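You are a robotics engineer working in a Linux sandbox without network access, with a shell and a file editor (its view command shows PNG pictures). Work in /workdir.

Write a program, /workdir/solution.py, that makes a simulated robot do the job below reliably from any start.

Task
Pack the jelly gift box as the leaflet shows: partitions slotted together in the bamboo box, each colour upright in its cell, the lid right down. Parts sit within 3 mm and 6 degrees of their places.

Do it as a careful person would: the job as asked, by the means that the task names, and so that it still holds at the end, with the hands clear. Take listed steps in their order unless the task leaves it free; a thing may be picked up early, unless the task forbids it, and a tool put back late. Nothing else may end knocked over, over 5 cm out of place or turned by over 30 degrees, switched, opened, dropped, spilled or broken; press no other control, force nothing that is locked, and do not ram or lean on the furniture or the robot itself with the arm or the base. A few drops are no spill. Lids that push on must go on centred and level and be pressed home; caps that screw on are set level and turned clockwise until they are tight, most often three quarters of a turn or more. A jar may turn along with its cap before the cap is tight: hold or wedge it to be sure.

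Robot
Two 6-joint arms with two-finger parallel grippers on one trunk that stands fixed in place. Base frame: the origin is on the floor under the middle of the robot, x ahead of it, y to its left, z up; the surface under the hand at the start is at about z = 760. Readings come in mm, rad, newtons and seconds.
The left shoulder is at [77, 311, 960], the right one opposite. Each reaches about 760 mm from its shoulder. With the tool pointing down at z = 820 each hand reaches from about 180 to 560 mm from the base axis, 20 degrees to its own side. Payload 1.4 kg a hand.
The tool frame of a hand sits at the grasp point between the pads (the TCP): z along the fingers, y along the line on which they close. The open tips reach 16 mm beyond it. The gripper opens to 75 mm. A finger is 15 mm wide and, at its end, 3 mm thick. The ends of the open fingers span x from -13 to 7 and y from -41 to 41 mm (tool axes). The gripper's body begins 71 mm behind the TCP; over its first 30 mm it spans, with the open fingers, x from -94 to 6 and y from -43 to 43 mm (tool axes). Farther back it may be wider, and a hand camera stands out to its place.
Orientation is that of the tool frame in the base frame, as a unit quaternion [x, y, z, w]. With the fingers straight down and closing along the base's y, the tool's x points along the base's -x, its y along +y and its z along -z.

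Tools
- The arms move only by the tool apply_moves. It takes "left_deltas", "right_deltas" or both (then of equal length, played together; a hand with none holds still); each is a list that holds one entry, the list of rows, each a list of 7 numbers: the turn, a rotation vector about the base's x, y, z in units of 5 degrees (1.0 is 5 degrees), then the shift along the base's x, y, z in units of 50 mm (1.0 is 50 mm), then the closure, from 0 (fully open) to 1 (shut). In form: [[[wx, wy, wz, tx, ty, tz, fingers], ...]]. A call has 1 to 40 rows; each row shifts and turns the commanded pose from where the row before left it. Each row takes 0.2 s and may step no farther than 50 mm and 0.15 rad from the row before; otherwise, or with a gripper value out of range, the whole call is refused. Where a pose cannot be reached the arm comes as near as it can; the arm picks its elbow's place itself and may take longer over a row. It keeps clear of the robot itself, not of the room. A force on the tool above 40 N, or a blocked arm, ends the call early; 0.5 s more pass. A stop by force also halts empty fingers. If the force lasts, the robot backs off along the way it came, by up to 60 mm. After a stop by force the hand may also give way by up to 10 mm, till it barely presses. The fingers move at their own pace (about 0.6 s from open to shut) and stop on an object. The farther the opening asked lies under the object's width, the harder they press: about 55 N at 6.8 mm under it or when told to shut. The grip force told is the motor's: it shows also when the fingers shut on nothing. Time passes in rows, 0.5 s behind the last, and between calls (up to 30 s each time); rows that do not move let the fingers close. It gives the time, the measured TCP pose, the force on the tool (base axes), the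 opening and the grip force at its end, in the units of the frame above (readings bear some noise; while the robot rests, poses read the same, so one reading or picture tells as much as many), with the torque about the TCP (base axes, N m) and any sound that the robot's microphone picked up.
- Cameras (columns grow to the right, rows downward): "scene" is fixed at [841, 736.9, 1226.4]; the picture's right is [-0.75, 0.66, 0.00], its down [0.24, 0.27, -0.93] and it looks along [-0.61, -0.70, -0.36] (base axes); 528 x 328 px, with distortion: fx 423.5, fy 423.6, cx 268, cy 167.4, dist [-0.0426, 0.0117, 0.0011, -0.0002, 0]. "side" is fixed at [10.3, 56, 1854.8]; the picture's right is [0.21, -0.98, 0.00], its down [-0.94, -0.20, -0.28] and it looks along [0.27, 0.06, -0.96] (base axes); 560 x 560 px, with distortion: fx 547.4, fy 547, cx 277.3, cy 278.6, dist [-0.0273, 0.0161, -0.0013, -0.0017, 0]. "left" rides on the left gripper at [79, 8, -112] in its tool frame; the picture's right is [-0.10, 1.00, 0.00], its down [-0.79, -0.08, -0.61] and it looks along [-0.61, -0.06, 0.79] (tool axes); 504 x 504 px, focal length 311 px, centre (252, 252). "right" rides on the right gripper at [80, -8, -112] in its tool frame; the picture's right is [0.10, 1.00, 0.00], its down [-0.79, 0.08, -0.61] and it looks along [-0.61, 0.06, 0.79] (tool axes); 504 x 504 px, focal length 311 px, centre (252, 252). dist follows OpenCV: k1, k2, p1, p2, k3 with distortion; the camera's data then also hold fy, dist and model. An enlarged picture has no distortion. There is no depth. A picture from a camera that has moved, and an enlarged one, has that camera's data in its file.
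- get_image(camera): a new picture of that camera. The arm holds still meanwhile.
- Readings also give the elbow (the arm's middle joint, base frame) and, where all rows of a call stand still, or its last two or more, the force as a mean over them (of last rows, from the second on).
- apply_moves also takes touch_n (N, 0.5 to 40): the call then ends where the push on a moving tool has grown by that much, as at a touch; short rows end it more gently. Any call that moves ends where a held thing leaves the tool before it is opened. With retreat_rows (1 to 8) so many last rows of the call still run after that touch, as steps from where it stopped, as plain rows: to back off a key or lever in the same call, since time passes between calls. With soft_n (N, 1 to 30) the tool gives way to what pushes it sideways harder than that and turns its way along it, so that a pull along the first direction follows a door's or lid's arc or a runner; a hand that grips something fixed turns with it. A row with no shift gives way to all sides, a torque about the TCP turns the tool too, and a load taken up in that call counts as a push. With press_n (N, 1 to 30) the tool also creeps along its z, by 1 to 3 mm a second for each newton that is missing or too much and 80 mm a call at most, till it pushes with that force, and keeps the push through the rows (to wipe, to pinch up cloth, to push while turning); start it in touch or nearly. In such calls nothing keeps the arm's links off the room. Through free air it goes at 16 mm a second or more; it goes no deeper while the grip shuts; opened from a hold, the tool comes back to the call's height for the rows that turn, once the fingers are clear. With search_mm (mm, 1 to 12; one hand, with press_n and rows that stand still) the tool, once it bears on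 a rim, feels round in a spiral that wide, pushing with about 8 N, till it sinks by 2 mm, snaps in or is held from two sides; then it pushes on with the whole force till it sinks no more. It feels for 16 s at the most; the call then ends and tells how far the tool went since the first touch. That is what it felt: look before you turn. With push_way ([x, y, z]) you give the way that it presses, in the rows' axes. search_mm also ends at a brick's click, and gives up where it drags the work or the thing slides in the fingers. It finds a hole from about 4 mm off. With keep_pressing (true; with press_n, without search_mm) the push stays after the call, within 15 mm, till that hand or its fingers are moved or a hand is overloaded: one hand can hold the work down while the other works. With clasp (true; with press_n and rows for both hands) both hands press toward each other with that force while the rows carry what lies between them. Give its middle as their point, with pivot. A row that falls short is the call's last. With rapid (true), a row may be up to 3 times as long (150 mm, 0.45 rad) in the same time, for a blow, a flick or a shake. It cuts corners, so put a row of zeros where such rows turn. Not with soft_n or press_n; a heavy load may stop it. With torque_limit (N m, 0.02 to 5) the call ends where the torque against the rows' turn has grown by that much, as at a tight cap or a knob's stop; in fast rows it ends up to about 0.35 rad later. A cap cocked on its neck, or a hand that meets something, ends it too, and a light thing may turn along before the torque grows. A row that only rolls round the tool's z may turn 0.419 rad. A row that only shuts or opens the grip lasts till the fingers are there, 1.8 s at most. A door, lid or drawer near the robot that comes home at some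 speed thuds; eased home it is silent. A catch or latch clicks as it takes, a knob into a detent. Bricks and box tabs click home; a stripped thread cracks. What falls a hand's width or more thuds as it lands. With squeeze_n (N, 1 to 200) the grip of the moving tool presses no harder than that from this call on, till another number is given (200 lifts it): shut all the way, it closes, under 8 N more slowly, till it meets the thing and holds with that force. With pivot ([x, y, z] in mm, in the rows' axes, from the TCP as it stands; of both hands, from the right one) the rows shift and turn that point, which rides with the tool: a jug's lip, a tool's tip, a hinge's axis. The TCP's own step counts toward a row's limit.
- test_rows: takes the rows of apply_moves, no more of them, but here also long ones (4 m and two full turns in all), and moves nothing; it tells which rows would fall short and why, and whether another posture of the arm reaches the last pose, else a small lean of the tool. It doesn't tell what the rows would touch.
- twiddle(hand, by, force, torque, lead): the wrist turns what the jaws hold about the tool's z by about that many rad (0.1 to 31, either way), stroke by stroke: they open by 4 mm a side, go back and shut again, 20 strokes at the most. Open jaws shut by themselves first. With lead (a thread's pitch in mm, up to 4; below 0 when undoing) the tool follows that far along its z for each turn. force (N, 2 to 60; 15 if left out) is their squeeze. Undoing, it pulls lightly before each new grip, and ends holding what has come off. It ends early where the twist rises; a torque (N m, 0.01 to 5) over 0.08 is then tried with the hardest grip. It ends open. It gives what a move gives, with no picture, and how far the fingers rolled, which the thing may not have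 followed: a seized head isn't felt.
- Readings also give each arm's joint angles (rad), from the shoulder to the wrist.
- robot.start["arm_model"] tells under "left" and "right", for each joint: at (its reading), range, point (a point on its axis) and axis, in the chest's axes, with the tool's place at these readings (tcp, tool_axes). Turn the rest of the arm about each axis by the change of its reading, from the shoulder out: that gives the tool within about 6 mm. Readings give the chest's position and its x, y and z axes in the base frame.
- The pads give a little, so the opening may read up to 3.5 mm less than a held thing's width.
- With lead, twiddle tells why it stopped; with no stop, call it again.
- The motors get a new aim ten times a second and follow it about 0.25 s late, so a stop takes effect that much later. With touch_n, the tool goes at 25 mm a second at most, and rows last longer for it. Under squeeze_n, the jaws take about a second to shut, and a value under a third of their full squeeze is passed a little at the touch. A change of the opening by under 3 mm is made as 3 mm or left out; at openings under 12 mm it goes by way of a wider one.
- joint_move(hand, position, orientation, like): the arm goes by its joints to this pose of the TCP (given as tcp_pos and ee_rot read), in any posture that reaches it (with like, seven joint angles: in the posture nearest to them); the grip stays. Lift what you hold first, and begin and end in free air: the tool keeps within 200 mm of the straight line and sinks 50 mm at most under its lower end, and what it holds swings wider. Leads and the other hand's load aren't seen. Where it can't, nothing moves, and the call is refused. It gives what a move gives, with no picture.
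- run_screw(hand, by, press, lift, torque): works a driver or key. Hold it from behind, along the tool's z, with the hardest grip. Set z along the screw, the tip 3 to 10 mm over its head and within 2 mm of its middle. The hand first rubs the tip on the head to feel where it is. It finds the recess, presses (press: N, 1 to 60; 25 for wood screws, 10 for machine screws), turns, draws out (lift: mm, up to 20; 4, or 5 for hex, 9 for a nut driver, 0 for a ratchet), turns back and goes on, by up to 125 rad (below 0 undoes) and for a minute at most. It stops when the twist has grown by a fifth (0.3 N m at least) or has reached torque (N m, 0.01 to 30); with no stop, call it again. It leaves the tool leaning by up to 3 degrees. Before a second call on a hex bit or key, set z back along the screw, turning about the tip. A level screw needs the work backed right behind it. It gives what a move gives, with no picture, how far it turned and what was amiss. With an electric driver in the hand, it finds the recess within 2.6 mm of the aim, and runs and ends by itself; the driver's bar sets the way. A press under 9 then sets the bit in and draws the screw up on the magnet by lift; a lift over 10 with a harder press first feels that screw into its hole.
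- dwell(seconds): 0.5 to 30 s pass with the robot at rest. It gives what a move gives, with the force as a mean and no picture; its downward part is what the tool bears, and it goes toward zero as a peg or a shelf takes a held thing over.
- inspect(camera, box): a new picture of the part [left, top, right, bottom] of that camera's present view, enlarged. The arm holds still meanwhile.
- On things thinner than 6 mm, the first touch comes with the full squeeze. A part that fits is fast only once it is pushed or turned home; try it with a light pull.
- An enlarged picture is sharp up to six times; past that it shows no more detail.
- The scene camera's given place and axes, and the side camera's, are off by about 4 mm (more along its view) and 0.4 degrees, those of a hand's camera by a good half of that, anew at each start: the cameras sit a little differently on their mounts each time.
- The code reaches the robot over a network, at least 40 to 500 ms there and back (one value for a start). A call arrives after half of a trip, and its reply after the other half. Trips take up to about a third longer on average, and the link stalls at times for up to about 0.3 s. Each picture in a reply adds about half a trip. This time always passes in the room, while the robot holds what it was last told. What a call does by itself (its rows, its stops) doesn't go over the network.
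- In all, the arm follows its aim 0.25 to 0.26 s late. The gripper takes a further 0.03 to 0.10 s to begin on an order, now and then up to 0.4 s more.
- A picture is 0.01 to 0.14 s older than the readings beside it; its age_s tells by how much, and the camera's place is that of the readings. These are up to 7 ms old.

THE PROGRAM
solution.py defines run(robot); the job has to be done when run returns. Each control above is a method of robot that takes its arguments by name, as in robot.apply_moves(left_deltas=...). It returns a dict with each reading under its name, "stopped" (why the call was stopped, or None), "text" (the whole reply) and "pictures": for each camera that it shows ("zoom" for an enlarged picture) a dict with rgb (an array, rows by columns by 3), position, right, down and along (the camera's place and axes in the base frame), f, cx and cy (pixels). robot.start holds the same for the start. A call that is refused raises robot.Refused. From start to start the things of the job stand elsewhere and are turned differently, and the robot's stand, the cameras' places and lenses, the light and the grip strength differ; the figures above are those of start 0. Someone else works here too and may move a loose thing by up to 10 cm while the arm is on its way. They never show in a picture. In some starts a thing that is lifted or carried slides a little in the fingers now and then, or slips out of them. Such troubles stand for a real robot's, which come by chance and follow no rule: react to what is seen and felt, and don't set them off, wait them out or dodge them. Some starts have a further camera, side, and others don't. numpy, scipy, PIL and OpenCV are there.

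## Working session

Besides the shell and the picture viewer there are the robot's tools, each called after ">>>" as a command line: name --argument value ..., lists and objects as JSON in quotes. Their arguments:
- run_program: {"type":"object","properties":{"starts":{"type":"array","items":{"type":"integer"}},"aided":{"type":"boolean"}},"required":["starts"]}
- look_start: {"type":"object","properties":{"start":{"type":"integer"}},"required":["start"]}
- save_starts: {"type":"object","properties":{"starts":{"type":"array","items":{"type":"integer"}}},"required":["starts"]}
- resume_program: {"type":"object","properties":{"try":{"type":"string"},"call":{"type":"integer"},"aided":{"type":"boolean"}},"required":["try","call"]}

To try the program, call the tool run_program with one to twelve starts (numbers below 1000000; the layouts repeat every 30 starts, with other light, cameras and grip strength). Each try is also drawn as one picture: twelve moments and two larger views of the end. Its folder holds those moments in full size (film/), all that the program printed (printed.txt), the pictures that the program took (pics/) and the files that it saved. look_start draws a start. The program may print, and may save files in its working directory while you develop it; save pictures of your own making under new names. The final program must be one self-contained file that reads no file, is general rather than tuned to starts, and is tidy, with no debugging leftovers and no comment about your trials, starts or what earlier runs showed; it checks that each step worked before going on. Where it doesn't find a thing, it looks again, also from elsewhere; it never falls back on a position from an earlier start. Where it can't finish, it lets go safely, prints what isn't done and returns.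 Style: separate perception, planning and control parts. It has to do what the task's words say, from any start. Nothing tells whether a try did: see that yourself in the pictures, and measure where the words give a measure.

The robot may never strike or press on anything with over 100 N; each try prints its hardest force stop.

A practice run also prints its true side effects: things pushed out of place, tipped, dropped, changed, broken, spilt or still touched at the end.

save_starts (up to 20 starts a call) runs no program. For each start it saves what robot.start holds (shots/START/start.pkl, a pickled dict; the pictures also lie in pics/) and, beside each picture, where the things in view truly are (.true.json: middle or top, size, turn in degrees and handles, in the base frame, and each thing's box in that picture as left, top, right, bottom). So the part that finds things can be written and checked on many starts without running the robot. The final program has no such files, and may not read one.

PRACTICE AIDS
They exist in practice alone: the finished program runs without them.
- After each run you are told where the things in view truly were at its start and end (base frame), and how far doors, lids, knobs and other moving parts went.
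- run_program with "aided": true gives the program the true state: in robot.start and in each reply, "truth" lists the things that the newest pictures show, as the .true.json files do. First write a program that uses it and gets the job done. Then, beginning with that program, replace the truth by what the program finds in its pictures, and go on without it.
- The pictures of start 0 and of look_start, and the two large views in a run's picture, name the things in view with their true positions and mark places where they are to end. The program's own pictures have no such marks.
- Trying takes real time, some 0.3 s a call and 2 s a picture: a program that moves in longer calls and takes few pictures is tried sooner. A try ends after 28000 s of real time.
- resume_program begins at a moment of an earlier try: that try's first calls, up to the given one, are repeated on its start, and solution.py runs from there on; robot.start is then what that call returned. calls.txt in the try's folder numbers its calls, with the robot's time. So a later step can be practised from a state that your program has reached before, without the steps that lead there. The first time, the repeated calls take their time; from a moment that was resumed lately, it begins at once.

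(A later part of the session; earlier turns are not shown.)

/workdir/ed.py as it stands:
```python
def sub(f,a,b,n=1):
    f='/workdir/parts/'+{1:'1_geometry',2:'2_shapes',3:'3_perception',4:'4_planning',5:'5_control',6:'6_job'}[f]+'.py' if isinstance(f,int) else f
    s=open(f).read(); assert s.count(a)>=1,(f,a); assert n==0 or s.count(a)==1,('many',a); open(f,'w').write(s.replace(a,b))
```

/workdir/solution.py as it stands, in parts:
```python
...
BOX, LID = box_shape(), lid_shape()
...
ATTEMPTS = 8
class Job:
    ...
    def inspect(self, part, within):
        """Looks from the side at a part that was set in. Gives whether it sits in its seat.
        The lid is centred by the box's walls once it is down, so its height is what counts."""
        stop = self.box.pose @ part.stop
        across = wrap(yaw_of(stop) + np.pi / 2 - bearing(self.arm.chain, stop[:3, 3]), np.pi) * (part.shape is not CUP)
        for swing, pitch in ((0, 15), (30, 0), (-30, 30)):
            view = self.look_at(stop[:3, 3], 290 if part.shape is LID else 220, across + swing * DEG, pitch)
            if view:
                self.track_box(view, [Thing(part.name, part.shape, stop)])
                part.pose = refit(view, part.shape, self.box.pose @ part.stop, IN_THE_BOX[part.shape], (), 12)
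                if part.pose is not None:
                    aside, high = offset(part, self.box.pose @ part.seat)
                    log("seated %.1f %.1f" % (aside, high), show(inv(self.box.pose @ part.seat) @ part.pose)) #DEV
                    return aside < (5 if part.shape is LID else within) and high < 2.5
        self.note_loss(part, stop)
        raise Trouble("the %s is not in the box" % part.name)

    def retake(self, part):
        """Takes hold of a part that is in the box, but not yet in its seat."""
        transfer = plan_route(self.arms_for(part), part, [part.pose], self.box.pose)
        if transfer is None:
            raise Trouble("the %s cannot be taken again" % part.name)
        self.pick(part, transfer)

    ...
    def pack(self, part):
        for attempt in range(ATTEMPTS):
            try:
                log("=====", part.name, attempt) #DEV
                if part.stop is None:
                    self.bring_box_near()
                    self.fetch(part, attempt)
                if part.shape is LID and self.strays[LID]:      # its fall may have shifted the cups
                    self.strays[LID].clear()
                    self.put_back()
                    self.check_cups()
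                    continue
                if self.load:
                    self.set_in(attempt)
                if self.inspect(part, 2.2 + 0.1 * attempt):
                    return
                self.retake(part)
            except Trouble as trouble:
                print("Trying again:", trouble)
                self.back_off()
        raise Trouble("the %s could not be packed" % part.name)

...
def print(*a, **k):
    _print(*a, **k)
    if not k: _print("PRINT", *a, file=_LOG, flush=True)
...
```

```bash
cd /workdir && cat parts/3_perception.py
```

```text
# ======================================================================================
# Perception
# ======================================================================================

# The fingers' outlines in the right hand's picture, shut and fully open.
FINGERS = np.array([
    [[(245, 213), (251, 213), (251, 232), (234, 358), (157, 358), (168, 328), (229, 246)],
     [(257, 214), (262, 215), (274, 252), (310, 305), (345, 360), (248, 360), (253, 232)]],
    [[(167, 205), (174, 207), (174, 232), (155, 358), (15, 358), (43, 315), (138, 240)],
     [(333, 220), (338, 221), (363, 258), (414, 308), (468, 360), (329, 360), (326, 240)]]], float)

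CHANNELS = {
    "wood": lambda r, g, b: 0.6 * r + 0.4 * g - b,
    "bright": lambda r, g, b: (r + g + b) / 3,
    "white": lambda r, g, b: np.minimum(np.minimum(r, g), b),
    "pale": lambda r, g, b: np.dstack([b, 1.2 * b - 0.7 * r]),      # against grey, and against wood
    "red": lambda r, g, b: r - (g + b) / 2,
}


def gripper_mask(side, opening, size):
    mask = np.zeros(size, np.uint8)
    for outline in FINGERS[0] + (FINGERS[1] - FINGERS[0]) * opening / 75:
        cv2.fillPoly(mask, [outline.round().astype(np.int32)], 1)
    mask[358:] = 1
    mask = cv2.dilate(mask, cv2.getStructuringElement(cv2.MORPH_ELLIPSE, (15, 15)))
    return (mask if side == "right" else mask[:, ::-1]) > 0


def sample(image, pixels, how=cv2.INTER_LINEAR):
    grid = pixels.reshape(len(pixels), -1, 2).astype(np.float32)
    values = cv2.remap(image, grid[..., 0], grid[..., 1], how, borderMode=cv2.BORDER_REPLICATE)
    return values.reshape(pixels.shape[:-1] + image.shape[2:])


class View:
    """A hand camera's picture, and where it was taken from."""

    def __init__(self, picture, pose, side, opening):
        self.rgb = picture["rgb"].astype(np.float32)
        self.focal, self.centre = picture["f"], np.array([picture["cx"], picture["cy"]]) - 0.5
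        self.pose = pose
        self.masked = gripper_mask(side, opening, self.rgb.shape[:2])
        grey = self.rgb[400:480, 150:350].mean((0, 1)) + 1      # the gripper's body shows the colour cast
        self.balance = grey.mean() / grey

    def channel(self, name):
        return CHANNELS[name](*cv2.split(self.rgb))

    def project(self, points):
        local = carry(inv(self.pose), points)
        return local[..., :2] / np.maximum(local[..., 2:], 1) * self.focal + self.centre

    def shows(self, pixels):
        inside = ((pixels > 3) & (pixels < np.array(self.masked.shape[::-1]) - 4)).all(-1)
        columns, rows = pixels[inside].round().astype(int).T
        inside[inside] = ~self.masked[rows, columns]
        return inside


class Plan:
    """A view redrawn as a map of the level plane at height z."""

    def __init__(self, view, z, centre, radius, cell):
        steps = np.arange(-radius, radius + cell, cell)
        x, y = np.meshgrid(centre[0] + steps, centre[1] + steps, indexing="ij")
        self.points, self.cell = np.dstack([x, y, np.full_like(x, z)]), cell
        pixels = view.project(self.points)
        self.seen = view.shows(pixels)
        self.rgb = sample(view.rgb, pixels)

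    def channel(self, name):
        return CHANNELS[name](*cv2.split(self.rgb))

    def match(self, evidence, pattern, radius, yaws):
        """For each cell, the best agreement of the evidence with a turned pattern, and its yaw."""
        evidence = np.where(self.seen, evidence, 0).astype(np.float32)
        count = int(radius / self.cell)
        x, y = np.mgrid[-count:count + 1, -count:count + 1] * self.cell
        best, best_yaw = np.full(evidence.shape, -np.inf), np.zeros(evidence.shape)
        for yaw in yaws:
            cos, sin = np.cos(yaw), np.sin(yaw)
            kernel = pattern(np.abs(x * cos + y * sin), np.abs(y * cos - x * sin)).astype(np.float32)
            score = cv2.filter2D(evidence, -1, kernel / np.abs(kernel).sum(), borderType=cv2.BORDER_CONSTANT)
            best_yaw[score > best] = yaw
            best = np.maximum(best, score)
        return best, best_yaw

    def peaks(self, score, least, apart, most):
        """The cells with the highest scores, some way apart."""
        score, found = score.copy(), []
        while len(found) < most and score.max() > least:
            found.append(np.unravel_index(score.argmax(), score.shape))
            score[norm(self.points - self.points[found[-1]], axis=2) < apart] = -np.inf
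        return found


def spread(x, y, z, roll_degrees, pitch_degrees, yaw_degrees):
    """How uncertain a pose is, along and about its own axes."""
    return np.array([x, y, z, roll_degrees * DEG, pitch_degrees * DEG, yaw_degrees * DEG])


@dataclass
class Fit:
    pose: np.ndarray
    support: float      # the share of the edge samples in sight that were found
    count: int          # how many were found
    ends: tuple = ()    # of a partition: how clearly each end in sight shows, up to 1


def edge_offsets(image, pixels, normals, reach, response):
    """Searches across edges. Gives how far off each one lies, and how strong it is."""
    steps = np.arange(-reach - 2, reach + 2.01, 0.5)
    tangents = normals[:, ::-1] * [1, -1]
    grid = (pixels[:, None, None] + steps[:, None, None] * normals[:, None, None]
            + np.array([-1.5, 0, 1.5])[:, None] * tangents[:, None, None])
    strength = response(sample(image, grid, cv2.INTER_CUBIC).mean(2))
    steps = steps[3:-3]
    peak = (strength[:, 1:-1] >= strength[:, :-2]) & (strength[:, 1:-1] > strength[:, 2:])
    score = np.where(peak, strength[:, 1:-1] * np.exp(-0.5 * (steps[1:-1] / reach) ** 2), 0)
    best = score.argmax(1) + 1
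    before, top, after = (strength[np.arange(len(pixels)), best + i] for i in (-1, 0, 1))
    fine = np.clip(0.5 * (before - after) / np.minimum(before - 2 * top + after, -1e-6), -1, 1)
    return steps[best] + 0.5 * fine, np.where(score.max(1) > 0, top, 0)


def rise(profile):
    return np.atleast_3d(profile[:, 4:-2] - profile[:, 2:-4]).max(2)


def change(profile):
    return norm(profile[:, 4:-2] - profile[:, 2:-4], axis=2)


def ridge(profile):
    sides = profile[:, :-6], profile[:, 6:]
    return profile[:, 3:-3] - (sides[0] + sides[1]) / 2 - 0.35 * np.abs(sides[0] - sides[1])


def in_sight(view, shape, pose, others):
    """Which of a shape's edge samples the view shows."""
    eye, world = view.pose[:3, 3], carry(pose, shape.points)
    seen = view.shows(view.project(world)) & ~shape.hides(carry(inv(pose), eye), shape.points)
    for other in others:
        back = inv(other.pose)
        seen[seen] = ~other.shape.hides(carry(back, eye), carry(back, world[seen]), 1.0)
    return seen


def edge_normals(view, pose, points, along, inward):
    """Where edge samples lie in the picture, and the directions across them, toward their faces."""
    pixels = view.project(carry(pose, points))
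    normals = unit(view.project(carry(pose, points + 0.1 * along)) - pixels)[:, ::-1] * [1, -1]
    normals[(normals * (view.project(carry(pose, points + 0.1 * inward)) - pixels)).sum(1) < 0] *= -1
    return pixels, normals


def find_edges(view, shape, pose, others, reach):
    """Pairs the shape's edge samples in sight with edges in the picture.

    Gives the samples, the pixels found, the edges' normals and weights from 0 to 1."""
    eye, seen = carry(inv(pose), view.pose[:3, 3]), in_sight(view, shape, pose, others)
    kind, points, along, inward = (values[seen] for values in (shape.kind, shape.points, shape.along, shape.inward))
    rays = unit(points - eye)
    aside = unit(np.cross(rays, along))
    outline = np.zeros(len(points), bool)
    for sign in (1, -1) if shape.outline else ():
        free = (kind <= CREASE) & ~shape.hides(eye, points + sign * 0.15 * aside + 80 * rays)
        inward[free], outline[free] = -sign * aside[free], True
    pixels, normals = edge_normals(view, pose, points, along, inward)
    offsets, weights = np.zeros(len(points)), np.full(len(points), np.nan)
    coarse = reach > 5
    for chosen, channel, response in ((outline, shape.outline, rise), (kind == BORDER, shape.face, rise),
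                                      (kind == LINE, shape.face, ridge),
                                      (kind == STEP, None, lambda profile: change(profile) / 3),
                                      ((kind == CREASE) & ~outline & (reach < 3), None, change)):
        if chosen.any():
            image = view.channel(channel) if channel else view.rgb
            if coarse and channel == "wood":
                image = cv2.GaussianBlur(2 * np.clip(image, -10, 40), (0, 0), 1)
            offsets[chosen], strength = edge_offsets(image, pixels[chosen], normals[chosen], reach, response)
            weights[chosen] = np.clip(strength / 20, 0, 1) ** 2
    used = ~np.isnan(weights)
    return points[used], (pixels + offsets[:, None] * normals)[used], normals[used], weights[used]


def edge_misses(view, pose, points, pixels, normals):
    """For each edge sample: how far it misses its pixel, and how that changes with the pose."""
    seen_as = inv(view.pose) @ pose
    local = carry(seen_as, points)
    pull = np.c_[normals, -(normals * local[:, :2]).sum(1) / local[:, 2]] * view.focal / local[:, 2:]
    pull = pull @ seen_as[:3, :3]
    return np.c_[((view.project(carry(pose, points)) - pixels) * normals).sum(1), pull, np.cross(points, pull)]


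def fit_pose(views, shape, guess, doubt, others=(), reach=8.0, start=None):
    """Moves a shape, held to a guess by the given doubt, onto its edges in the pictures."""
    pose = guess if start is None else start
    for reach in [reach / 2 ** i for i in range(6) if reach / 2 ** i > 2.4] + [2.0, 2.0]:
        edges = [find_edges(view, shape, pose, others, reach) for view in views]
        weights = np.concatenate([found[3] for found in edges])
        if len(weights) < 8:
            return Fit(guess, 1.0, 0)
        for step in range(5):
            rows = np.vstack([edge_misses(view, pose, *found[:3]) for view, found in zip(views, edges)])
            misses, slope = rows[:, 0], rows[:, 1:]
            trust = weights / (1 + (misses / (reach / 4 if step else reach)) ** 2) ** 2 / (reach / 2)
            drift = gap(inv(guess) @ pose, np.eye(4))
            pose = pose @ nudge(-np.linalg.solve(slope.T @ (slope * trust[:, None]) + np.diag(doubt ** -2.0),
                                                 slope.T @ (trust * misses) + drift / doubt ** 2))
    found = (np.abs(misses) < 0.9) & (weights > 0.1)
    return Fit(pose, found.mean(), found.sum())


def creaminess(view, rgb):
    """From -1 to 1: how like a partition's colour, which is warmer than the board's and paler than the box's."""
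    red, _, blue = np.moveaxis(rgb * view.balance + 2, -1, 0)
    return np.where(rgb.min(-1) > 195, 1, np.clip(2 - 10 * np.abs(np.log(red / blue) - 0.16), -1, 1))


def end_contrasts(view, shape, pose, shifts):
    """For each end in sight and each lengthwise shift: how clearly a partition's colour stops there."""
    half, steps, contrasts = shape.corners[:, 0].max(), np.arange(-3.75, 4, 0.5), []
    for sign in (1, -1):
        profile = np.array([(half, 0, 0), (half, 0, 20), (half - 2, 0, 22), (half - 7, 0, 22)]) * [sign, 1, 1]
        pixels = view.project(carry(pose, profile))
        inward = unit(pixels[3] - pixels[2])
        corner = profile[(pixels @ inward).argmin()]
        if view.shows(view.project(carry(pose, [corner + (3 * sign, 0, 0), corner]))).all():
            ends = view.project(carry(pose, corner + np.outer(shifts, (1, 0, 0))))
            rgb = sample(view.rgb, ends[:, None] + steps[:, None] * inward)
            contrasts.append((creaminess(view, rgb) * np.sign(steps)).mean(1))
    return contrasts


def fit_strip(view, shape, guess, doubt, others=(), reach=8.0):
    """Like fit_pose. A partition's place along its length is found from where its colour ends."""
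    across = np.r_[0.01, doubt[1:]]
    pose = fit_pose([view], shape, guess, across, others, reach).pose
    shifts = np.linspace(-4, 4, 161) * doubt[0]
    contrasts = end_contrasts(view, shape, pose, shifts)
    best = np.argmax(sum(contrasts) - 0.02 * (shifts / doubt[0]) ** 2)
    shift = flat(shifts[best], 0, 0)
    fit = fit_pose([view], shape, guess @ shift, across, others, 2.0, start=pose @ shift)
    fit.ends = tuple(contrast[best] for contrast in contrasts)
    return fit


def fit_shape(view, shape, guess, doubt, others=(), reach=8.0):
    if shape in (LONG, SHORT) and doubt[0] > 1:
        fit = fit_strip(view, shape, guess, doubt, others, reach)
    else:
        fit = fit_pose([view], shape, guess, doubt, others, reach)
    note(view, shape, fit, guess) #DEV
    return fit


def box_candidates(view, centre, radius):
    """Rough poses of wood-coloured rectangles of the box's size."""
    def pattern(u, v):
        outside = np.maximum(u - 115, v - 63)
        return (outside < -4) - 1.5 * ((outside > 8) & (outside < 28))

    plan = Plan(view, TABLE + 12, centre, radius + 150, 4.0)
    wood = plan.channel("wood") / (plan.channel("bright") + 10)
    score, yaw = plan.match(np.clip((wood - 0.25) * 10, -1, 1), pattern, 170, np.arange(-180, 0, 4) * DEG)
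    return [flat(*plan.points[cell][:2], TABLE, yaw[cell]) for cell in plan.peaks(score, 0.45, 60, 3)]


def strip_candidates(view, shape, centre, radius, z):
    """Rough poses of thin, pale bars of a partition's length."""
    half = shape.corners[:, 0].max()

    def pattern(u, v):
        return ((u < half - 2) * ((v < 1.6) - 0.3 * ((v > 4) & (v < 8)))
                - 1.5 * ((u > half + 3) & (u < half + 16) & (v < 1.6)))

    plan = Plan(view, z + STRIP_HEIGHT, centre, radius + half, 1.5)
    bright = plan.channel("bright")
    pale = (bright - cv2.morphologyEx(bright, cv2.MORPH_OPEN, np.ones((6, 6)))) / 12 - 1.5
    evidence = np.clip(np.minimum(pale, plan.channel("wood") / 5), -1, 1)
    score, yaw = plan.match(evidence, pattern, half + 16, np.arange(-180, 0, 110 / half) * DEG)
    return [flat(*plan.points[cell][:2], z, yaw[cell]) for cell in plan.peaks(score, 0.4, 20, 24)]


def lid_candidates(view, centre, radius, z):
    """Rough poses of red bands with a bow across their middle."""
    def pattern(u, v):
        return (((u < 5) & (v < 58)) | ((u < 20) & (v < 7))) - 0.4 * ((u > 10) & (u < 24) & (v > 22) & (v < 60))

    plan = Plan(view, z + LID_HEIGHT, centre, radius + 60, 2.0)
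    red, green, blue = cv2.split(plan.rgb)
    evidence = np.clip(((red - np.maximum(green, blue)) - 2 * np.abs(green - blue)) / (red + 20) * 10 - 1.5, -1, 1)
    score, yaw = plan.match(evidence, pattern, 66, np.arange(-180, 0, 3) * DEG)
    return [flat(*plan.points[cell][:2], z, yaw[cell]) for cell in plan.peaks(score, 0.5, 40, 3)]


def cup_candidates(view, centre, radius, z):
    """Rough poses of the white rings that are printed on the cups' tops."""
    def pattern(u, v):
        r = np.hypot(u, v)
        return (np.abs(r - 15.3) < 0.7) - 0.5 * (np.abs(r - 12.8) < 0.9)

    plan = Plan(view, z + CUP_HEIGHT, centre, radius + 20, 0.8)
    white = plan.channel("white")
    line = white - cv2.morphologyEx(white, cv2.MORPH_OPEN, np.ones((5, 5)))
    score, _ = plan.match(np.clip(line / 10 - 1, -1, 1), pattern, 17, [0])
    return [flat(*plan.points[cell][:2], z) for cell in plan.peaks(score, 0.35, 25, 16)]


def cup_colour(view, pose):
    """The name of the colour of a cup's top, or None if it has none."""
    pixels = view.project(carry(pose, np.vstack([circle(r, CUP_HEIGHT, 24) for r in (9, 11, 13)])))
    colour = np.median(sample(view.rgb, pixels[:, None])[view.shows(pixels), 0], axis=0) * view.balance
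    hue, saturation, _ = cv2.cvtColor(colour.reshape(1, 1, 3).astype(np.float32), cv2.COLOR_RGB2HSV)[0, 0]
    names = ((11, "red"), (85, "orange"), (172, "green"), (236, "blue"), (312, "purple"), (361, "red"))
    return next(name for limit, name in names if hue < limit) if saturation > 0.18 else None


def refit(view, shape, guess, doubt, others=(), reach=8.0):
    """The pose of a thing that is close to the guess, or None if the picture does not bear it out."""
    fit = fit_shape(view, shape, guess, doubt, others, reach)
    support, count = shape.proof
    if fit.ends and max(fit.ends) > 0.7:            # a clear end makes up for a top face that hardly shows
        support, count = 0.25, 0
    return fit.pose if fit.support > support and fit.count >= count and max(fit.ends, default=1) > 0.25 else None


def track(view, shape, guess, *doubts):
    """Like refit, with wider and wider doubts; a cup is also looked for by its rim."""
    for look in (CUP, SHINY_CUP) if shape is CUP else (shape,):
        for doubt, reach in doubts:
            pose = refit(view, look, guess, doubt, (), reach)
            if pose is not None:
                return pose
    return None


def spot(view, shape, centre, radius, z, others=()):
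    """All things of a shape that stand upright at about the height z, in full view."""
    if shape is CUP:
        guesses, doubt, reach = cup_candidates(view, centre, radius, z), spread(4, 4, 3, 0.5, 0.5, 0.1), 3
    elif shape is LID:
        guesses, doubt, reach = lid_candidates(view, centre, radius, z), spread(5, 5, 3, 2, 2, 3), 12
    else:
        guesses, doubt, reach = strip_candidates(view, shape, centre, radius, z), spread(3, 3, 2, 0.3, 0.3, 2), 6
    enough, ends = {LONG: (70, 2), SHORT: (42, 2), CUP: (40, 0), LID: (45, 0)}[shape]
    found = []
    for guess in guesses:
        if not any(other.covers(guess[:3, 3], 8) for other in found + list(others)):
            fit = fit_shape(view, shape, guess, doubt, (), reach)
            if fit.count >= enough and sum(end > 0.3 for end in fit.ends) == ends:
                found.append(Thing("", shape, fit.pose, colour=cup_colour(view, fit.pose) if shape is CUP else None))
    return found


def spot_fallen(views, shape, centre, others):
    """All cups or lids near a point, also if they lean or lie on top of something."""
    candidates, reach = (cup_candidates, 8) if shape is CUP else (lid_candidates, 24)
    guesses = [guess for height in (4, 17, 30, 43) for view in views
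               for guess in candidates(view, centre, 70, TABLE + height)]
    fits = [fit_pose(views, shape, guess, spread(10, 10, 15, 15, 15, 10), reach=reach) for guess in guesses]
    found = []
    for fit in sorted(fits, key=lambda fit: -fit.count):
        apart = all(norm(fit.pose[:3, 3] - other.pose[:3, 3]) > 22 for other in found + others)
        if apart and fit.support > 0.65 and fit.count > 70:
            colours = [cup_colour(view, fit.pose) for view in views if shape is CUP]
            found.append(Thing("", shape, fit.pose, colour=next(filter(None, colours), None)))
    return found


def nearest_cup(view, guess, colour):
    """A guess at a cup's pose, moved onto a cup of that colour close by if one shows; and all cups around."""
    for height in (0, 7, -7):
        cups = spot(view, CUP, guess[:3, 3], 80, guess[2, 3] + height)
        for cup in cups:
            if cup.colour == colour and norm(cup.pose[:2, 3] - guess[:2, 3]) < 22:
                return frame(guess[:3, :3], cup.pose[:3, 3]), cups
    return guess, []


def spot_box(view, centre, support, others=()):
    """The box's pose, when it may be anywhere in the picture, or None if no fit has that support."""
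    best = Fit(None, support, 0)
    for guess in box_candidates(view, centre, 200):
        for along in (0, -18, 18):
            fit = fit_shape(view, BOX, guess @ flat(along, 0, 0), spread(20, 20, 20, 5, 5, 5), others, reach=40)
            standing = tilt_of(fit.pose) < 14 * DEG and abs(fit.pose[2, 3] - TABLE) < 50
            if standing and fit.support > best.support and fit.count > BOX.proof[1]:
                best = fit
            if best.support > 0.9:
                break
        if best.support > 0.75:
            break
    return best.pose


def calibrate(arms, sightings, box):
    """Finds the joints' zero errors, the cameras' mounts and the box, from looks at the box.

    A sighting is an arm, its joint readings, its slack, and the box's pose in its camera.
    Gives the box, the errors of each arm, and how badly each sighting agrees with them."""
    doubt = np.r_[np.full(6, 3 * DEG), spread(2, 2, 2, 0.3, 0.3, 0.3)]
    noise = spread(0.5, 0.5, 0.7, 0.15, 0.15, 0.1)

    def unpack(numbers):
        errors = numbers[4:].reshape(len(arms), 12)
        moved = flat(*numbers[:3]) @ box @ flat(0, 0, 0, numbers[3] * DEG)
        return moved, errors, dict(zip(arms, errors * doubt))

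    def misses(numbers):
        pose, errors, of = unpack(numbers)
        seen = [arm.chain.pose(joints + of[arm][:6] + slack) @ arm.design_mount @ nudge(of[arm][6:]) @ local
                for arm, joints, slack, local in sightings]
        return np.r_[np.ravel([gap(s, pose) / noise for s in seen]), errors.ravel(), numbers[2] / 1.0]

    result = least_squares(misses, np.zeros(4 + 12 * len(arms)), loss="soft_l1", f_scale=2.0)
    pose, _, of = unpack(result.x)
    return pose, of, np.sqrt(np.mean(result.fun[:6 * len(sightings)].reshape(-1, 6) ** 2, axis=1))
```

```bash
cd /workdir && cat parts/4_planning.py parts/5_control.py; cat ed.py build.py
```

```text
# ======================================================================================
# Planning
# ======================================================================================

TRANSIT = TABLE + 112       # the tool's height for moves across the table
STAND_EDGE = 160            # the robot's stand reaches out to this x, at about that height
EASE = 1.6                  # the room to the joints' limits, in tenths of a radian, that allows for slips
CAMERA = (80, 0, -112)      # in the hand's frame


# ---- Postures and paths ----

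def bearing(chain, point):
    """The direction from the arm's foot to a point."""
    away = point[:2] - chain.points[0, :2]
    return np.arctan2(away[1], away[0])


def twist(chain, hand):
    """How far a hand's pose is turned from the arm's own direction."""
    return abs(wrap(yaw_of(hand) + np.pi - bearing(chain, hand[:3, 3])))


def posture(chain, pose, room=1.0):
    """The joints for a pose with the elbow up, or None if they leave too little room to their limits."""
    swing = bearing(chain, pose[:3, 3])
    roll = wrap(swing - yaw_of(pose) + np.pi)
    joints, miss = chain.solve(pose, np.array([swing, 0.7, 1.2, 1.0, 1.57, roll]))
    free = np.minimum(joints - chain.limits[:, 0], chain.limits[:, 1] - joints)
    return joints if miss < 0.1 and free.min() > 0.1 * room else None


def line(chain, joints, goal, step):
    """Joints along the straight line to a pose, or as near to it as they can, at most step mm apart."""
    start = chain.pose(joints)
    way = gap(goal, start)
    count = int(np.ceil(max(norm(way[:3]), norm(way[3:]) * 330, 0.01) / step))
    path = []
    for i in range(count):
        joints = chain.solve(between(start, goal, (i + 1) / count), joints)[0]
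        path.append(joints)
    return path


def swing_path(chain, joints, end):
    """Joints along an even sweep between two postures that does not dip on the way."""
    first, last = chain.pose(joints), chain.pose(end)
    way = gap(last, first)
    count = int(np.ceil(max(norm(way[:3]) / 30, norm(way[3:]) / 0.09, np.abs(end - joints).max() / 0.1, 1)))
    path = []
    for part in np.arange(1, count + 1) / count:
        mean = joints + (end - joints) * part
        path.append(chain.solve(at_height(chain.pose(mean), first[2, 3] + way[2] * part), mean)[0])
    return path


# ---- Views ----

def facing(point, distance, yaw, pitch, roll=0.0):
    """The hand's pose that shows a point at a distance, clear of the fingers in the picture."""
    pose = hand_pose(point, yaw, pitch) @ nudge([0, 0, 0, roll, 0, 0])
    return pose @ flat(0.25 * distance - 80, 0, 112 - 0.97 * distance)


def viewpoint(arm, point, distance, swing, pitch_degrees):
    """The view of a point that comes nearest to the wanted one and is within reach, or None."""
    for share in (1, 0.5):
        for pitch in sorted(range(-30, 51, 5), key=lambda p: abs(p - pitch_degrees)):
            pose = facing(point, distance, bearing(arm.chain, point) + share * swing, pitch * DEG)
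            if pose[2, 3] > TABLE + 100 and arm.reaches(pose, room=1.8):
                return pose
    return None


def calibration_views(chain, box, count):
    """Views of the box from postures as different as can be, in the order of the wrist's roll."""
    centre = box[:3, 3] + [0, 0, 15]
    poses = [facing(centre, distance, bearing(chain, centre) + swing * DEG, pitch * DEG, roll * DEG)
             for distance in (220, 290) for swing in (-65, -30, 0, 30, 65)
             for pitch in (0, 18, 36) for roll in (-15, 15)]
    options = [(pose, posture(chain, pose, 1.5)) for pose in poses if pose[2, 3] > TABLE + 115 and nearness(pose) > 190]
    options = [option for option in options if option[1] is not None]
    scale = np.array([3, 2, 1.5, 2, 2, 1])
    chosen = options[:1]
    while len(chosen) < min(count, len(options)):
        chosen.append(max(options, key=lambda o: min(norm((o[1] - c[1]) * scale) for c in chosen)))
    return [pose for pose, joints in sorted(chosen, key=lambda c: c[1][5])]


def nearness(pose):
    """The least x of a hand's tips, camera and heel: the robot's own body lies that way."""
    return carry(pose, [(0, 0, 0), CAMERA, (-94, 0, -85)])[:, 0].min()


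def outward(pose):
    """For a low pose close to the robot's body: the point farther out from which the way in is straight."""
    close = nearness(pose) < 230 and pose[2, 3] < TRANSIT + 40
    return flat(close * max(330 - pose[0, 3], 0), 0, 0) @ pose


# ---- Grips ----

@dataclass
class Handling:
    """How a kind of part is held and carried."""
    opening: float          # of the fingers, on the way down to it
    release: float          # of the fingers, in the box
    squeeze: float
    widths: tuple           # the openings that show that it is held
    carry_height: float     # of its foot
    hover: np.ndarray       # its pose over its seat, from which it goes in
    grips: list             # poses of the hand in the part's frame, the best first
    awkward_grips: list     # more of them, for when those do not reach


def grip_at(point, yaw, pitch_degrees, depth):
    """The hand's pose that puts a spot on the pads, so far beyond the TCP, at the point."""
    return hand_pose(point, yaw, pitch_degrees * DEG) @ flat(2, 0, -depth)


def entry(shape, along, far, near):
    """A partition's pose over its seat: shifted along itself, its ends' feet at these heights."""
    length = 2 * shape.corners[:, 0].max()
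    return nudge([along, 0, (far + near) / 2, 0, np.arcsin((near - far) / length), 0])


def strip_grips(places, height, *pitches):
    return [grip_at((x, 0, height), 0, pitch, 10) for x in places for pitch in pitches]


def cup_grips(*pitches):
    return [grip_at((0, 0, 36), 0, pitch, 7) for pitch in pitches]


def bow_grips(yaw, *pitches):
    return [grip_at((0, 0, 58), yaw, pitch, 9) for pitch in pitches]


HANDLING = {
    LONG: Handling(15, 15, 200, (1.2, 4.5), TABLE + 82, entry(LONG, -1.25, 27, 36),
                   strip_grips([-33], 19, 5, 12, 19), strip_grips([-33], 19, 26, 33)),
    SHORT: Handling(15, 15, 200, (1.2, 4.5), TABLE + 82, entry(SHORT, -1.25, 27, 36),
                    strip_grips([18, -18], 17, 5, 12, 19),
                    strip_grips([18, -18], 17, 26) + strip_grips([18, -18], 17, 33)),
    CUP: Handling(54, 46, 12, (27, 38), TABLE + 58, flat(0, 0, 6), cup_grips(15, 20, 8, 0), cup_grips(25, -10, 30)),
    LID: Handling(70, 70, 25, (14, 52), TABLE + 60, flat(0, 0, 30), bow_grips(np.pi / 2, 5, 10, 15, 20),
                  bow_grips(np.pi / 2, 25, 30, 35) + bow_grips(0, 5, 15, 25, 35)),
}
BOX_GRIPS = [grip_at((106, -25, 22), np.pi / 2, pitch, 10) for pitch in range(5, 41, 5)]


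def turnings(chain, shape, pose):
    """The poses in which a thing looks the same."""
    if shape is CUP:
        yaws = np.r_[0, bearing(chain, pose[:3, 3]) + np.arange(-80, 81, 20) * DEG]
        return [pose @ flat(0, 0, 0, yaw - yaw_of(pose)) for yaw in yaws]
    return [pose, pose @ flat(0, 0, 0, np.pi)]


def leaned(pose, degrees):
    """A partition's pose, with its top leaned away from the robot."""
    pivot = flat(0, 0, 14)
    return pose @ pivot @ nudge([0, 0, 0, -np.sign(pose[0, 1]) * degrees * DEG, 0, 0]) @ inv(pivot)


def approach(pose, grip, back=12):
    """The hand's pose for a close look at a part that it is about to take, past the stand's edge."""
    hand = raised(pose @ flat(-back, 0, 0) @ grip, 45)
    return flat(max(STAND_EDGE - carry(hand, CAMERA)[0], 0), 0, 0) @ hand


def fingers_fit(cup, neighbours):
    """Whether the open fingers, to both sides of a cup along its y, miss the other cups."""
    places = [np.abs(carry(inv(cup), other.pose[:3, 3])[:2]) for other in neighbours if other.shape is CUP]
    return all(norm(place) < 20 or norm(np.maximum(place - (10, 33), 0)) > 21.5 for place in places)


def suited(arm, shape, pose, grip, room=1.0, lean=0, neighbours=()):
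    """The turning of a pose at which the arm can come to a part, hold it by that grip and lift it; or None."""
    for option in sorted(turnings(arm.chain, shape, pose), key=lambda option: twist(arm.chain, option @ grip)):
        part = leaned(option, lean)
        hand, look = part @ grip, approach(part, grip)
        lifted = at_height(part @ HANDLING[shape].hover, HANDLING[shape].carry_height) @ grip
        way = at_height(look, max(look[2, 3], TRANSIT)), raised(hand, 32), hand, lifted
        if fingers_fit(option, neighbours) and arm.reaches(*way, room=room):
            return option
    return None


@dataclass
class Transfer:
    arm: "Arm"
    start: np.ndarray       # the part's pose, turned to suit the arm
    grip: np.ndarray
    lean: float             # of the hand, in degrees, to keep it off the robot's body
    stop: np.ndarray        # where it goes, in the box's frame


def plan_transfer(arm, shape, grips, places, box, stops, room, neighbours=()):
    """A way to take a part from one of the places to the first of the stops that allows it; or None."""
    @cache
    def start_for(index, lean):
        starts = (suited(arm, shape, place, grips[index], 1.0, lean, neighbours) for place in places)
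        return next((start for start in starts if start is not None), None)

    for stop in stops:
        usable = cache(lambda index: suited(arm, shape, box @ stop, grips[index], room) is not None)
        for lean in (0, 6, 12, 18, 24) if shape is SHORT else (0,):
            for index, grip in enumerate(grips):
                if usable(index) and start_for(index, lean) is not None:
                    return Transfer(arm, start_for(index, lean), grip, lean, stop)
    return None


def plan_route(arms, part, places, box, free_cells=(), neighbours=()):
    """A transfer of a part to its seat, or else to a free cell from which it can go on; or None."""
    def stops(grips):
        yield part.seat
        for cell in free_cells:
            if any(plan_transfer(arm, part.shape, grips, [box @ cell], box, [part.seat], EASE) for arm in arms):
                yield cell

    handling = HANDLING[part.shape]
    for grips, room in ((handling.grips, EASE), (handling.grips + handling.awkward_grips, 1.0)):
        for arm in arms:
            transfer = plan_transfer(arm, part.shape, grips, places, box, stops(grips), room, neighbours)
            if transfer:
                return transfer
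    return None


def resting_place(arm, shape, seat, grip):
    """Where a partition can lie on top of the box: the long one along a wall, a short one
    from a wall to the long one, with the grip between the two."""
    along, aside = (0, 53) if shape is LONG else (14 * np.sign(grip[0, 3]), 12)
    places = [seat @ flat(along, side * aside, RIM - FLOOR) for side in (1, -1)]
    places.sort(key=lambda place: norm(place[:2, 3] - arm.chain.points[0, :2]))
    return next((place for place in places if arm.reaches(place @ grip, room=0.5)), places[0])


def at_ease(arm, shape, seat):
    return any(suited(arm, shape, seat, grip, EASE) is not None for grip in HANDLING[shape].grips)


def near_place(long_partition):
    """The place for the box that is handiest for both arms: beside the board, toward the robot."""
    board = flat(*long_partition[:2, 3], TABLE, wrap(yaw_of(long_partition) + np.pi / 2, np.pi) - np.pi / 2)
    return board @ flat(-273, max(-60, 385 - board[0, 3]), 0)


def offset(thing, seat):
    """How far a thing's farthest corner is from where its seat puts it, sideways and in height."""
    local = inv(seat) @ thing.pose
    spare = yaw_of(local) if thing.shape is CUP else yaw_of(local) - wrap(yaw_of(local), np.pi)
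    errors = carry(local @ flat(0, 0, 0, -spare), thing.shape.corners) - thing.shape.corners
    return norm(errors[:, :2], axis=1).max(), np.abs(errors[:, 2]).max()


# ======================================================================================
# Control
# ======================================================================================

def camera_pose(picture):
    axes = np.c_[picture["right"], picture["down"], picture["along"]]
    return frame(Rotation.from_matrix(axes).as_matrix(), picture["position"])


class Arm:
    """One arm with its hand and camera. Poses and joints are true ones, not the readings.

    A joint trails its command by a dead band of friction, so the command leads the wanted
    angle in the direction of travel."""

    FRICTION = np.array([4, 15, 10, 7, 7, 8]) * 1e-3
    BACKLASH = np.array([0.12 * DEG, 0, 0, 0, 0, 0])
    RUN_UP = np.array([9, 24, 16, 12, 14, 16]) * 1e-3       # travel that gets a joint sliding evenly

    def __init__(self, robot, side):
        self.robot, self.side = robot, side
        self.chain = Chain(robot.start, side)
        self.errors = np.zeros(12)                          # the joints' zeros, the camera's mount
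        self.heading = np.zeros(6)                          # each joint's last direction, -1 to 1
        self.closure = 0.0
        self._note(robot.start)
        self.command = self.chain.pose(self.reading)
        self.design_mount = inv(self.command) @ camera_pose(robot.start["pictures"][side])
        self.aim = self.joints

    @property
    def slack(self):
        return -self.BACKLASH * self.heading

    @property
    def joints(self):
        return self.reading + self.errors[:6] + self.slack

    @property
    def pose(self):
        return self.chain.pose(self.joints)

    def correct(self, errors):
        self.aim = self.aim + errors[:6] - self.errors[:6]
        self.errors = errors

    def _note(self, reply):
        tool = frame(Rotation.from_quat(reply[self.side + "_ee_rot"]).as_matrix(), reply[self.side + "_tcp_pos"])
        self.reading = self.chain.solve(tool, np.array(reply[self.side + "_joint angles"])[Chain.JOINTS])[0]
        self.opening = reply[self.side + "_gripper_width"]
        self.force = np.array(reply[self.side + "_contact_force"])

    def _row(self, step):
        return np.r_[step[3:] / (5 * DEG), step[:3] / 50, self.closure].tolist()

    def _start_afresh(self):
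        """After a stop, the command is where the arm has got to."""
        self.aim = self.joints
        self.command = self.chain.pose(self.reading + self.FRICTION * self.heading)

    def reaches(self, *poses, room=1.0):
        """Whether the joints allow these poses and the robot's own body leaves room for them."""
        postures = [posture(self.chain, pose, room) for pose in poses]
        if any(joints is None for joints in postures):
            return False
        if min(map(nearness, poses)) > 260:
            return True
        margin = flat(*min(room, 1) * np.array([-6, 0, -4]))
        stops = [margin @ self.chain.pose(joints - self.errors[:6]) for joints in postures]
        stops = [self.command, outward(stops[0])] + stops + [outward(stops[-1])]
        rows = [self._row(gap(end, start)) for start, end in zip(stops, stops[1:])]
        return "body" not in self.robot.test_rows(**{self.side + "_deltas": [rows]})["text"]

    def _play(self, rows, **options):
        for first in range(0, len(rows), 40):
            try:
                reply = self.robot.apply_moves(**{self.side + "_deltas": [rows[first:first + 40]]}, **options)
            except self.robot.Refused as refusal:
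                self._start_afresh()
                raise Trouble("a move was refused: %s" % refusal)
            self._note(reply)
            if reply["stopped"]:
                log("EVENT stop", reply["stopped"], self.force, show(self.pose)) #DEV
                self._start_afresh()
                raise Trouble("the %s arm stopped: %s" % (self.side, reply["stopped"]))

    def follow(self, path):
        """Takes the joints through a path, a row or more for each of its points."""
        rows = []
        for joints in path:
            haste = abs(joints - self.aim)[Chain.ELBOW] / (0.06 * joints[Chain.ELBOW])
            self.heading = np.clip(self.heading + (joints - self.aim) / 7e-4, -1, 1)
            self.aim = joints
            command = self.chain.pose(joints - self.errors[:6] - self.slack + self.FRICTION * self.heading)
            step = gap(command, self.command)
            parts = int(max(norm(step[:3]) / 48, norm(step[3:]) / 0.145, haste)) + 1
            rows += [self._row(step / parts)] * parts
            self.command = command
        self._play(rows)

    @property
    def lag(self):
        """The shift and the turn by which the hand falls short of its aim."""
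        return gap(self.chain.pose(self.aim), self.pose)

    def arrive(self):
        """Checks a move through free air, and adds a share of what it fell short to all later ones."""
        step = -0.6 * self.lag
        if norm(self.lag[:3]) > 30:
            log("SHORT", self.lag) #DEV
            self._start_afresh()
            raise Trouble("the %s arm fell short" % self.side)
        self.command = frame(turn(step[3:]) @ self.command[:3, :3], self.command[:3, 3] + step[:3])

    def slide(self, goal, step=5.0):
        """Moves the hand along a straight line."""
        self.follow(line(self.chain, self.aim, goal, step))

    def lift(self, height, step=5.0):
        self.slide(raised(self.chain.pose(self.aim), height), step)

    def urge(self, depth):
        """Adds a way down to this move and all later ones."""
        self._play([self._row(np.array([0, 0, -depth / 2, 0, 0, 0]))] * 2)

    def travel(self, goal, height=TRANSIT):
        """Goes up to a safe height, across, and down to the goal."""
        here = self.chain.pose(self.aim)
        here, above = (at_height(pose, max(height, pose[2, 3])) for pose in (here, goal))
        end = posture(self.chain, above, room=0.3)
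        if end is None:
            raise Trouble("a pose is out of reach")
        path = line(self.chain, self.aim, here, 15)
        path += line(self.chain, path[-1], outward(here), 25)
        way_in = line(self.chain, end, outward(above), 25)[::-1] + [end]
        path += swing_path(self.chain, path[-1], way_in[0]) + way_in[1:]
        self.follow(path + line(self.chain, end, goal, 15))
        self.arrive()

    def stroke(self, goal, rise=16.0):
        """Comes down to the goal from above. Every joint runs up to its angle the same way each
        time, so that a stroke's shortfall repeats and can be taken out of the next one."""
        path = line(self.chain, self.aim, raised(goal, rise), 8)
        down = np.array([path[-1]] + line(self.chain, path[-1], goal, rise / 4.99))
        travel = down[-1] - down[0]
        way = np.where(travel < -self.RUN_UP / 4, -1, 1)
        extra = way * np.maximum(self.RUN_UP - way * travel, 0)
        fade = np.linspace(1, 0, len(down))[:, None]
        self.follow(path[:-1] + [down[0] - extra] + list(down - extra * fade))
        self.arrive()

    def miss(self, goal, points=((0, 0, 0),)):
        """How far the given points of the hand are from where the goal puts them; height counts less."""
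        return norm((carry(self.pose, points) - carry(goal, points)) * [1, 1, 0.3], axis=1).max()

    def settle(self, goal, within, points=((0, 0, 0),), tries=5):
        for _ in range(tries):
            self.stroke(goal)
            log("stroke %.1f" % self.miss(goal, points), self.lag * [1, 1, 1, 1e3, 1e3, 1e3]) #DEV
            if self.miss(goal, points) < within:
                break

    def grip(self, opening, squeeze=None):
        self.closure = 1 - opening / 75
        self._play([[0.0] * 6 + [self.closure]] * 2, **({"squeeze_n": squeeze} if squeeze else {}))

    def look(self):
        if self.joints[Chain.ELBOW] < 0.8:
            self._note(self.robot.dwell(seconds=1.0))       # a stretched arm is slow to come to rest
        reply = self.robot.get_image(camera=self.side)
        picture = reply["pictures"][self.side]
        self.reading = self.chain.solve(camera_pose(picture) @ inv(self.design_mount), self.reading)[0]
        view = View(picture, self.pose @ self.design_mount @ nudge(self.errors[6:]), self.side, self.opening)
        keep(view, self, reply) #DEV
        return view
def sub(f,a,b,n=1):
    f='/workdir/parts/'+{1:'1_geometry',2:'2_shapes',3:'3_perception',4:'4_planning',5:'5_control',6:'6_job'}[f]+'.py' if isinstance(f,int) else f
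    s=open(f).read(); assert s.count(a)>=1,(f,a); assert n==0 or s.count(a)==1,('many',a); open(f,'w').write(s.replace(a,b))
import glob,sys,re
# build.py [final | job file]
final='final' in sys.argv
parts=sorted(glob.glob('parts/[0-9]*.py'))
extra=[a for a in sys.argv[1:] if a.endswith('.py')]
src=''.join(open(p).read() for p in parts)
if final: src=''.join(l for l in src.splitlines(True) if '#DEV' not in l)
else: src+=open('devhooks.py').read()+''.join(open(p).read() for p in extra)
compile(src,'solution.py','exec'); open('solution.py','w').write(src); print(len(src.splitlines()),'lines')
```

```bash
cd /workdir && cp -r parts parts_041 && python - <<'EOF'
from ed import sub
sub(6,'''                    return aside < (5 if part.shape is LID else within) and high < 2.5
''','''                    if part.shape is LID:
                        return aside < 5 and high < 4
                    return aside < within and high < within + 0.3
''')
sub(6,'''                    return
                self.retake(part)
''','''                    return
                if attempt + 1 < ATTEMPTS:
                    self.retake(part)
''')
EOF
python build.py final && grep -n -i -E "DEV|log\(|note\(|keep\(|truth|open\(|pickle|start [0-9]|trial|earlier" solution.py; awk 'length>120' solution.py; python -c "
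import ast,sys
src=open('solution.py').read(); ast.parse(src); import solution; print('ok', [n for n in dir(solution) if n in ('run','Job')])"; python -m pyflakes solution.py 2>&1 | head; grep -n "self.force\|\.force" solution.py; cat leaf.py; ls runs | tail -3
```

```text
1640 lines
522:    return np.where(rgb.min(-1) > 195, 1, np.clip(2 - 10 * np.abs(np.log(red / blue) - 0.16), -1, 1))
1008:        self._note(robot.start)
1029:    def _note(self, reply):
1063:            self._note(reply)
1148:            self._note(self.robot.dwell(seconds=1.0))       # a stretched arm is slow to come to rest
ok ['Job', 'run']
python3.13: No module named pyflakes
1033:        self.force = np.array(reply[self.side + "_contact_force"])
from dev import *
ref=shot(36,12,70).rgb.astype(np.uint8)
quad=np.float32([[158,187],[22,160],[9,222],[146,246]])  # bottom-left.. as read upright
sift=cv2.SIFT_create(); up=lambda im:cv2.resize(cv2.cvtColor(im,cv2.COLOR_RGB2GRAY),None,fx=2,fy=2,interpolation=cv2.INTER_CUBIC)
m=np.zeros((1008,1008),np.uint8); cv2.fillPoly(m,[np.int32([[0,145],[370,215],[330,360],[0,360]])*2],1); m[cv2.resize(shot(36,12,70).masked.astype(np.uint8),None,fx=2,fy=2)>0]=0
k0,d0=sift.detectAndCompute(up(ref),m); bf=cv2.BFMatcher()
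dst=np.float32([[10,130],[210,130],[210,20],[10,20]]); H0=cv2.getPerspectiveTransform(dst,quad)
def panel(d):
    best=(-1,np.zeros((150,220,3),np.uint8))
    for f in sorted(glob.glob(d+'/pics/*_right.png')+glob.glob(d+'/pics/*_left.png'))[2:17]:
        im=np.array(Image.open(f).convert('RGB')); k,de=sift.detectAndCompute(up(im),None)
        M=[a for a,b in bf.knnMatch(d0,de,k=2) if a.distance<.75*b.distance]
        if len(M)<12: continue
        H,inl=cv2.findHomography(np.float32([k0[a.queryIdx].pt for a in M])/2,np.float32([k[a.trainIdx].pt for a in M])/2,cv2.RANSAC,2)
        if H is None or inl.sum()<10: continue
        w=lambda x:cv2.warpPerspective(x,H@H0,(220,150),flags=cv2.WARP_INVERSE_MAP|cv2.INTER_CUBIC)
        vis=w((~gripper_mask(f[:-4].split('_')[-1],75,(504,504))).astype(np.float32)).mean()
        s=vis+inl.sum()/1000
        if s>best[0]: best=(s,w(im))
    return best[1]
if __name__=='__main__':
    D={}
    for r in sys.argv[1:]:
        for d in sorted(glob.glob(f'runs/{int(r):03d}_start*')): D[int(d.split('start')[1])%30]=d
    ims=[]
    for k in sorted(D):
        im=np.ascontiguousarray(panel(D[k])); cv2.putText(im,str(k),(2,14),0,.5,(255,0,0),2); ims.append(im)
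    save(ims,5)
041_start79
041_start92
041_start95
```

```bash
cd /workdir && python - <<'EOF'
from ed import sub
sub(5,'''        self.force = np.array(reply[self.side + "_contact_force"])
''','''        self.force = np.array(reply[self.side + "_contact_force"]) #DEV
''')
EOF
python build.py final && grep -c "force" solution.py; python - <<'EOF'
import ast,re,collections
src=open('/workdir/solution.py').read()
t=ast.parse(src)
# attributes that are stored but never loaded; names defined but never used
st=collections.Counter(); ld=collections.Counter()
for n in ast.walk(t):
    if isinstance(n,ast.Attribute): (st if isinstance(n.ctx,ast.Store) else ld)[n.attr]+=1
    if isinstance(n,ast.Name): (st if isinstance(n.ctx,ast.Store) else ld)[n.id]+=1
    if isinstance(n,(ast.FunctionDef,ast.ClassDef)): st[n.name]+=1
print([k for k in st if not ld[k]])
EOF
cp solution.py final_a.py; md5sum solution.py
```

```text
1639 lines
0
['__init__', '_']
f391e5e15dac5a4a1361e6c8c2ac1caf  solution.py
```

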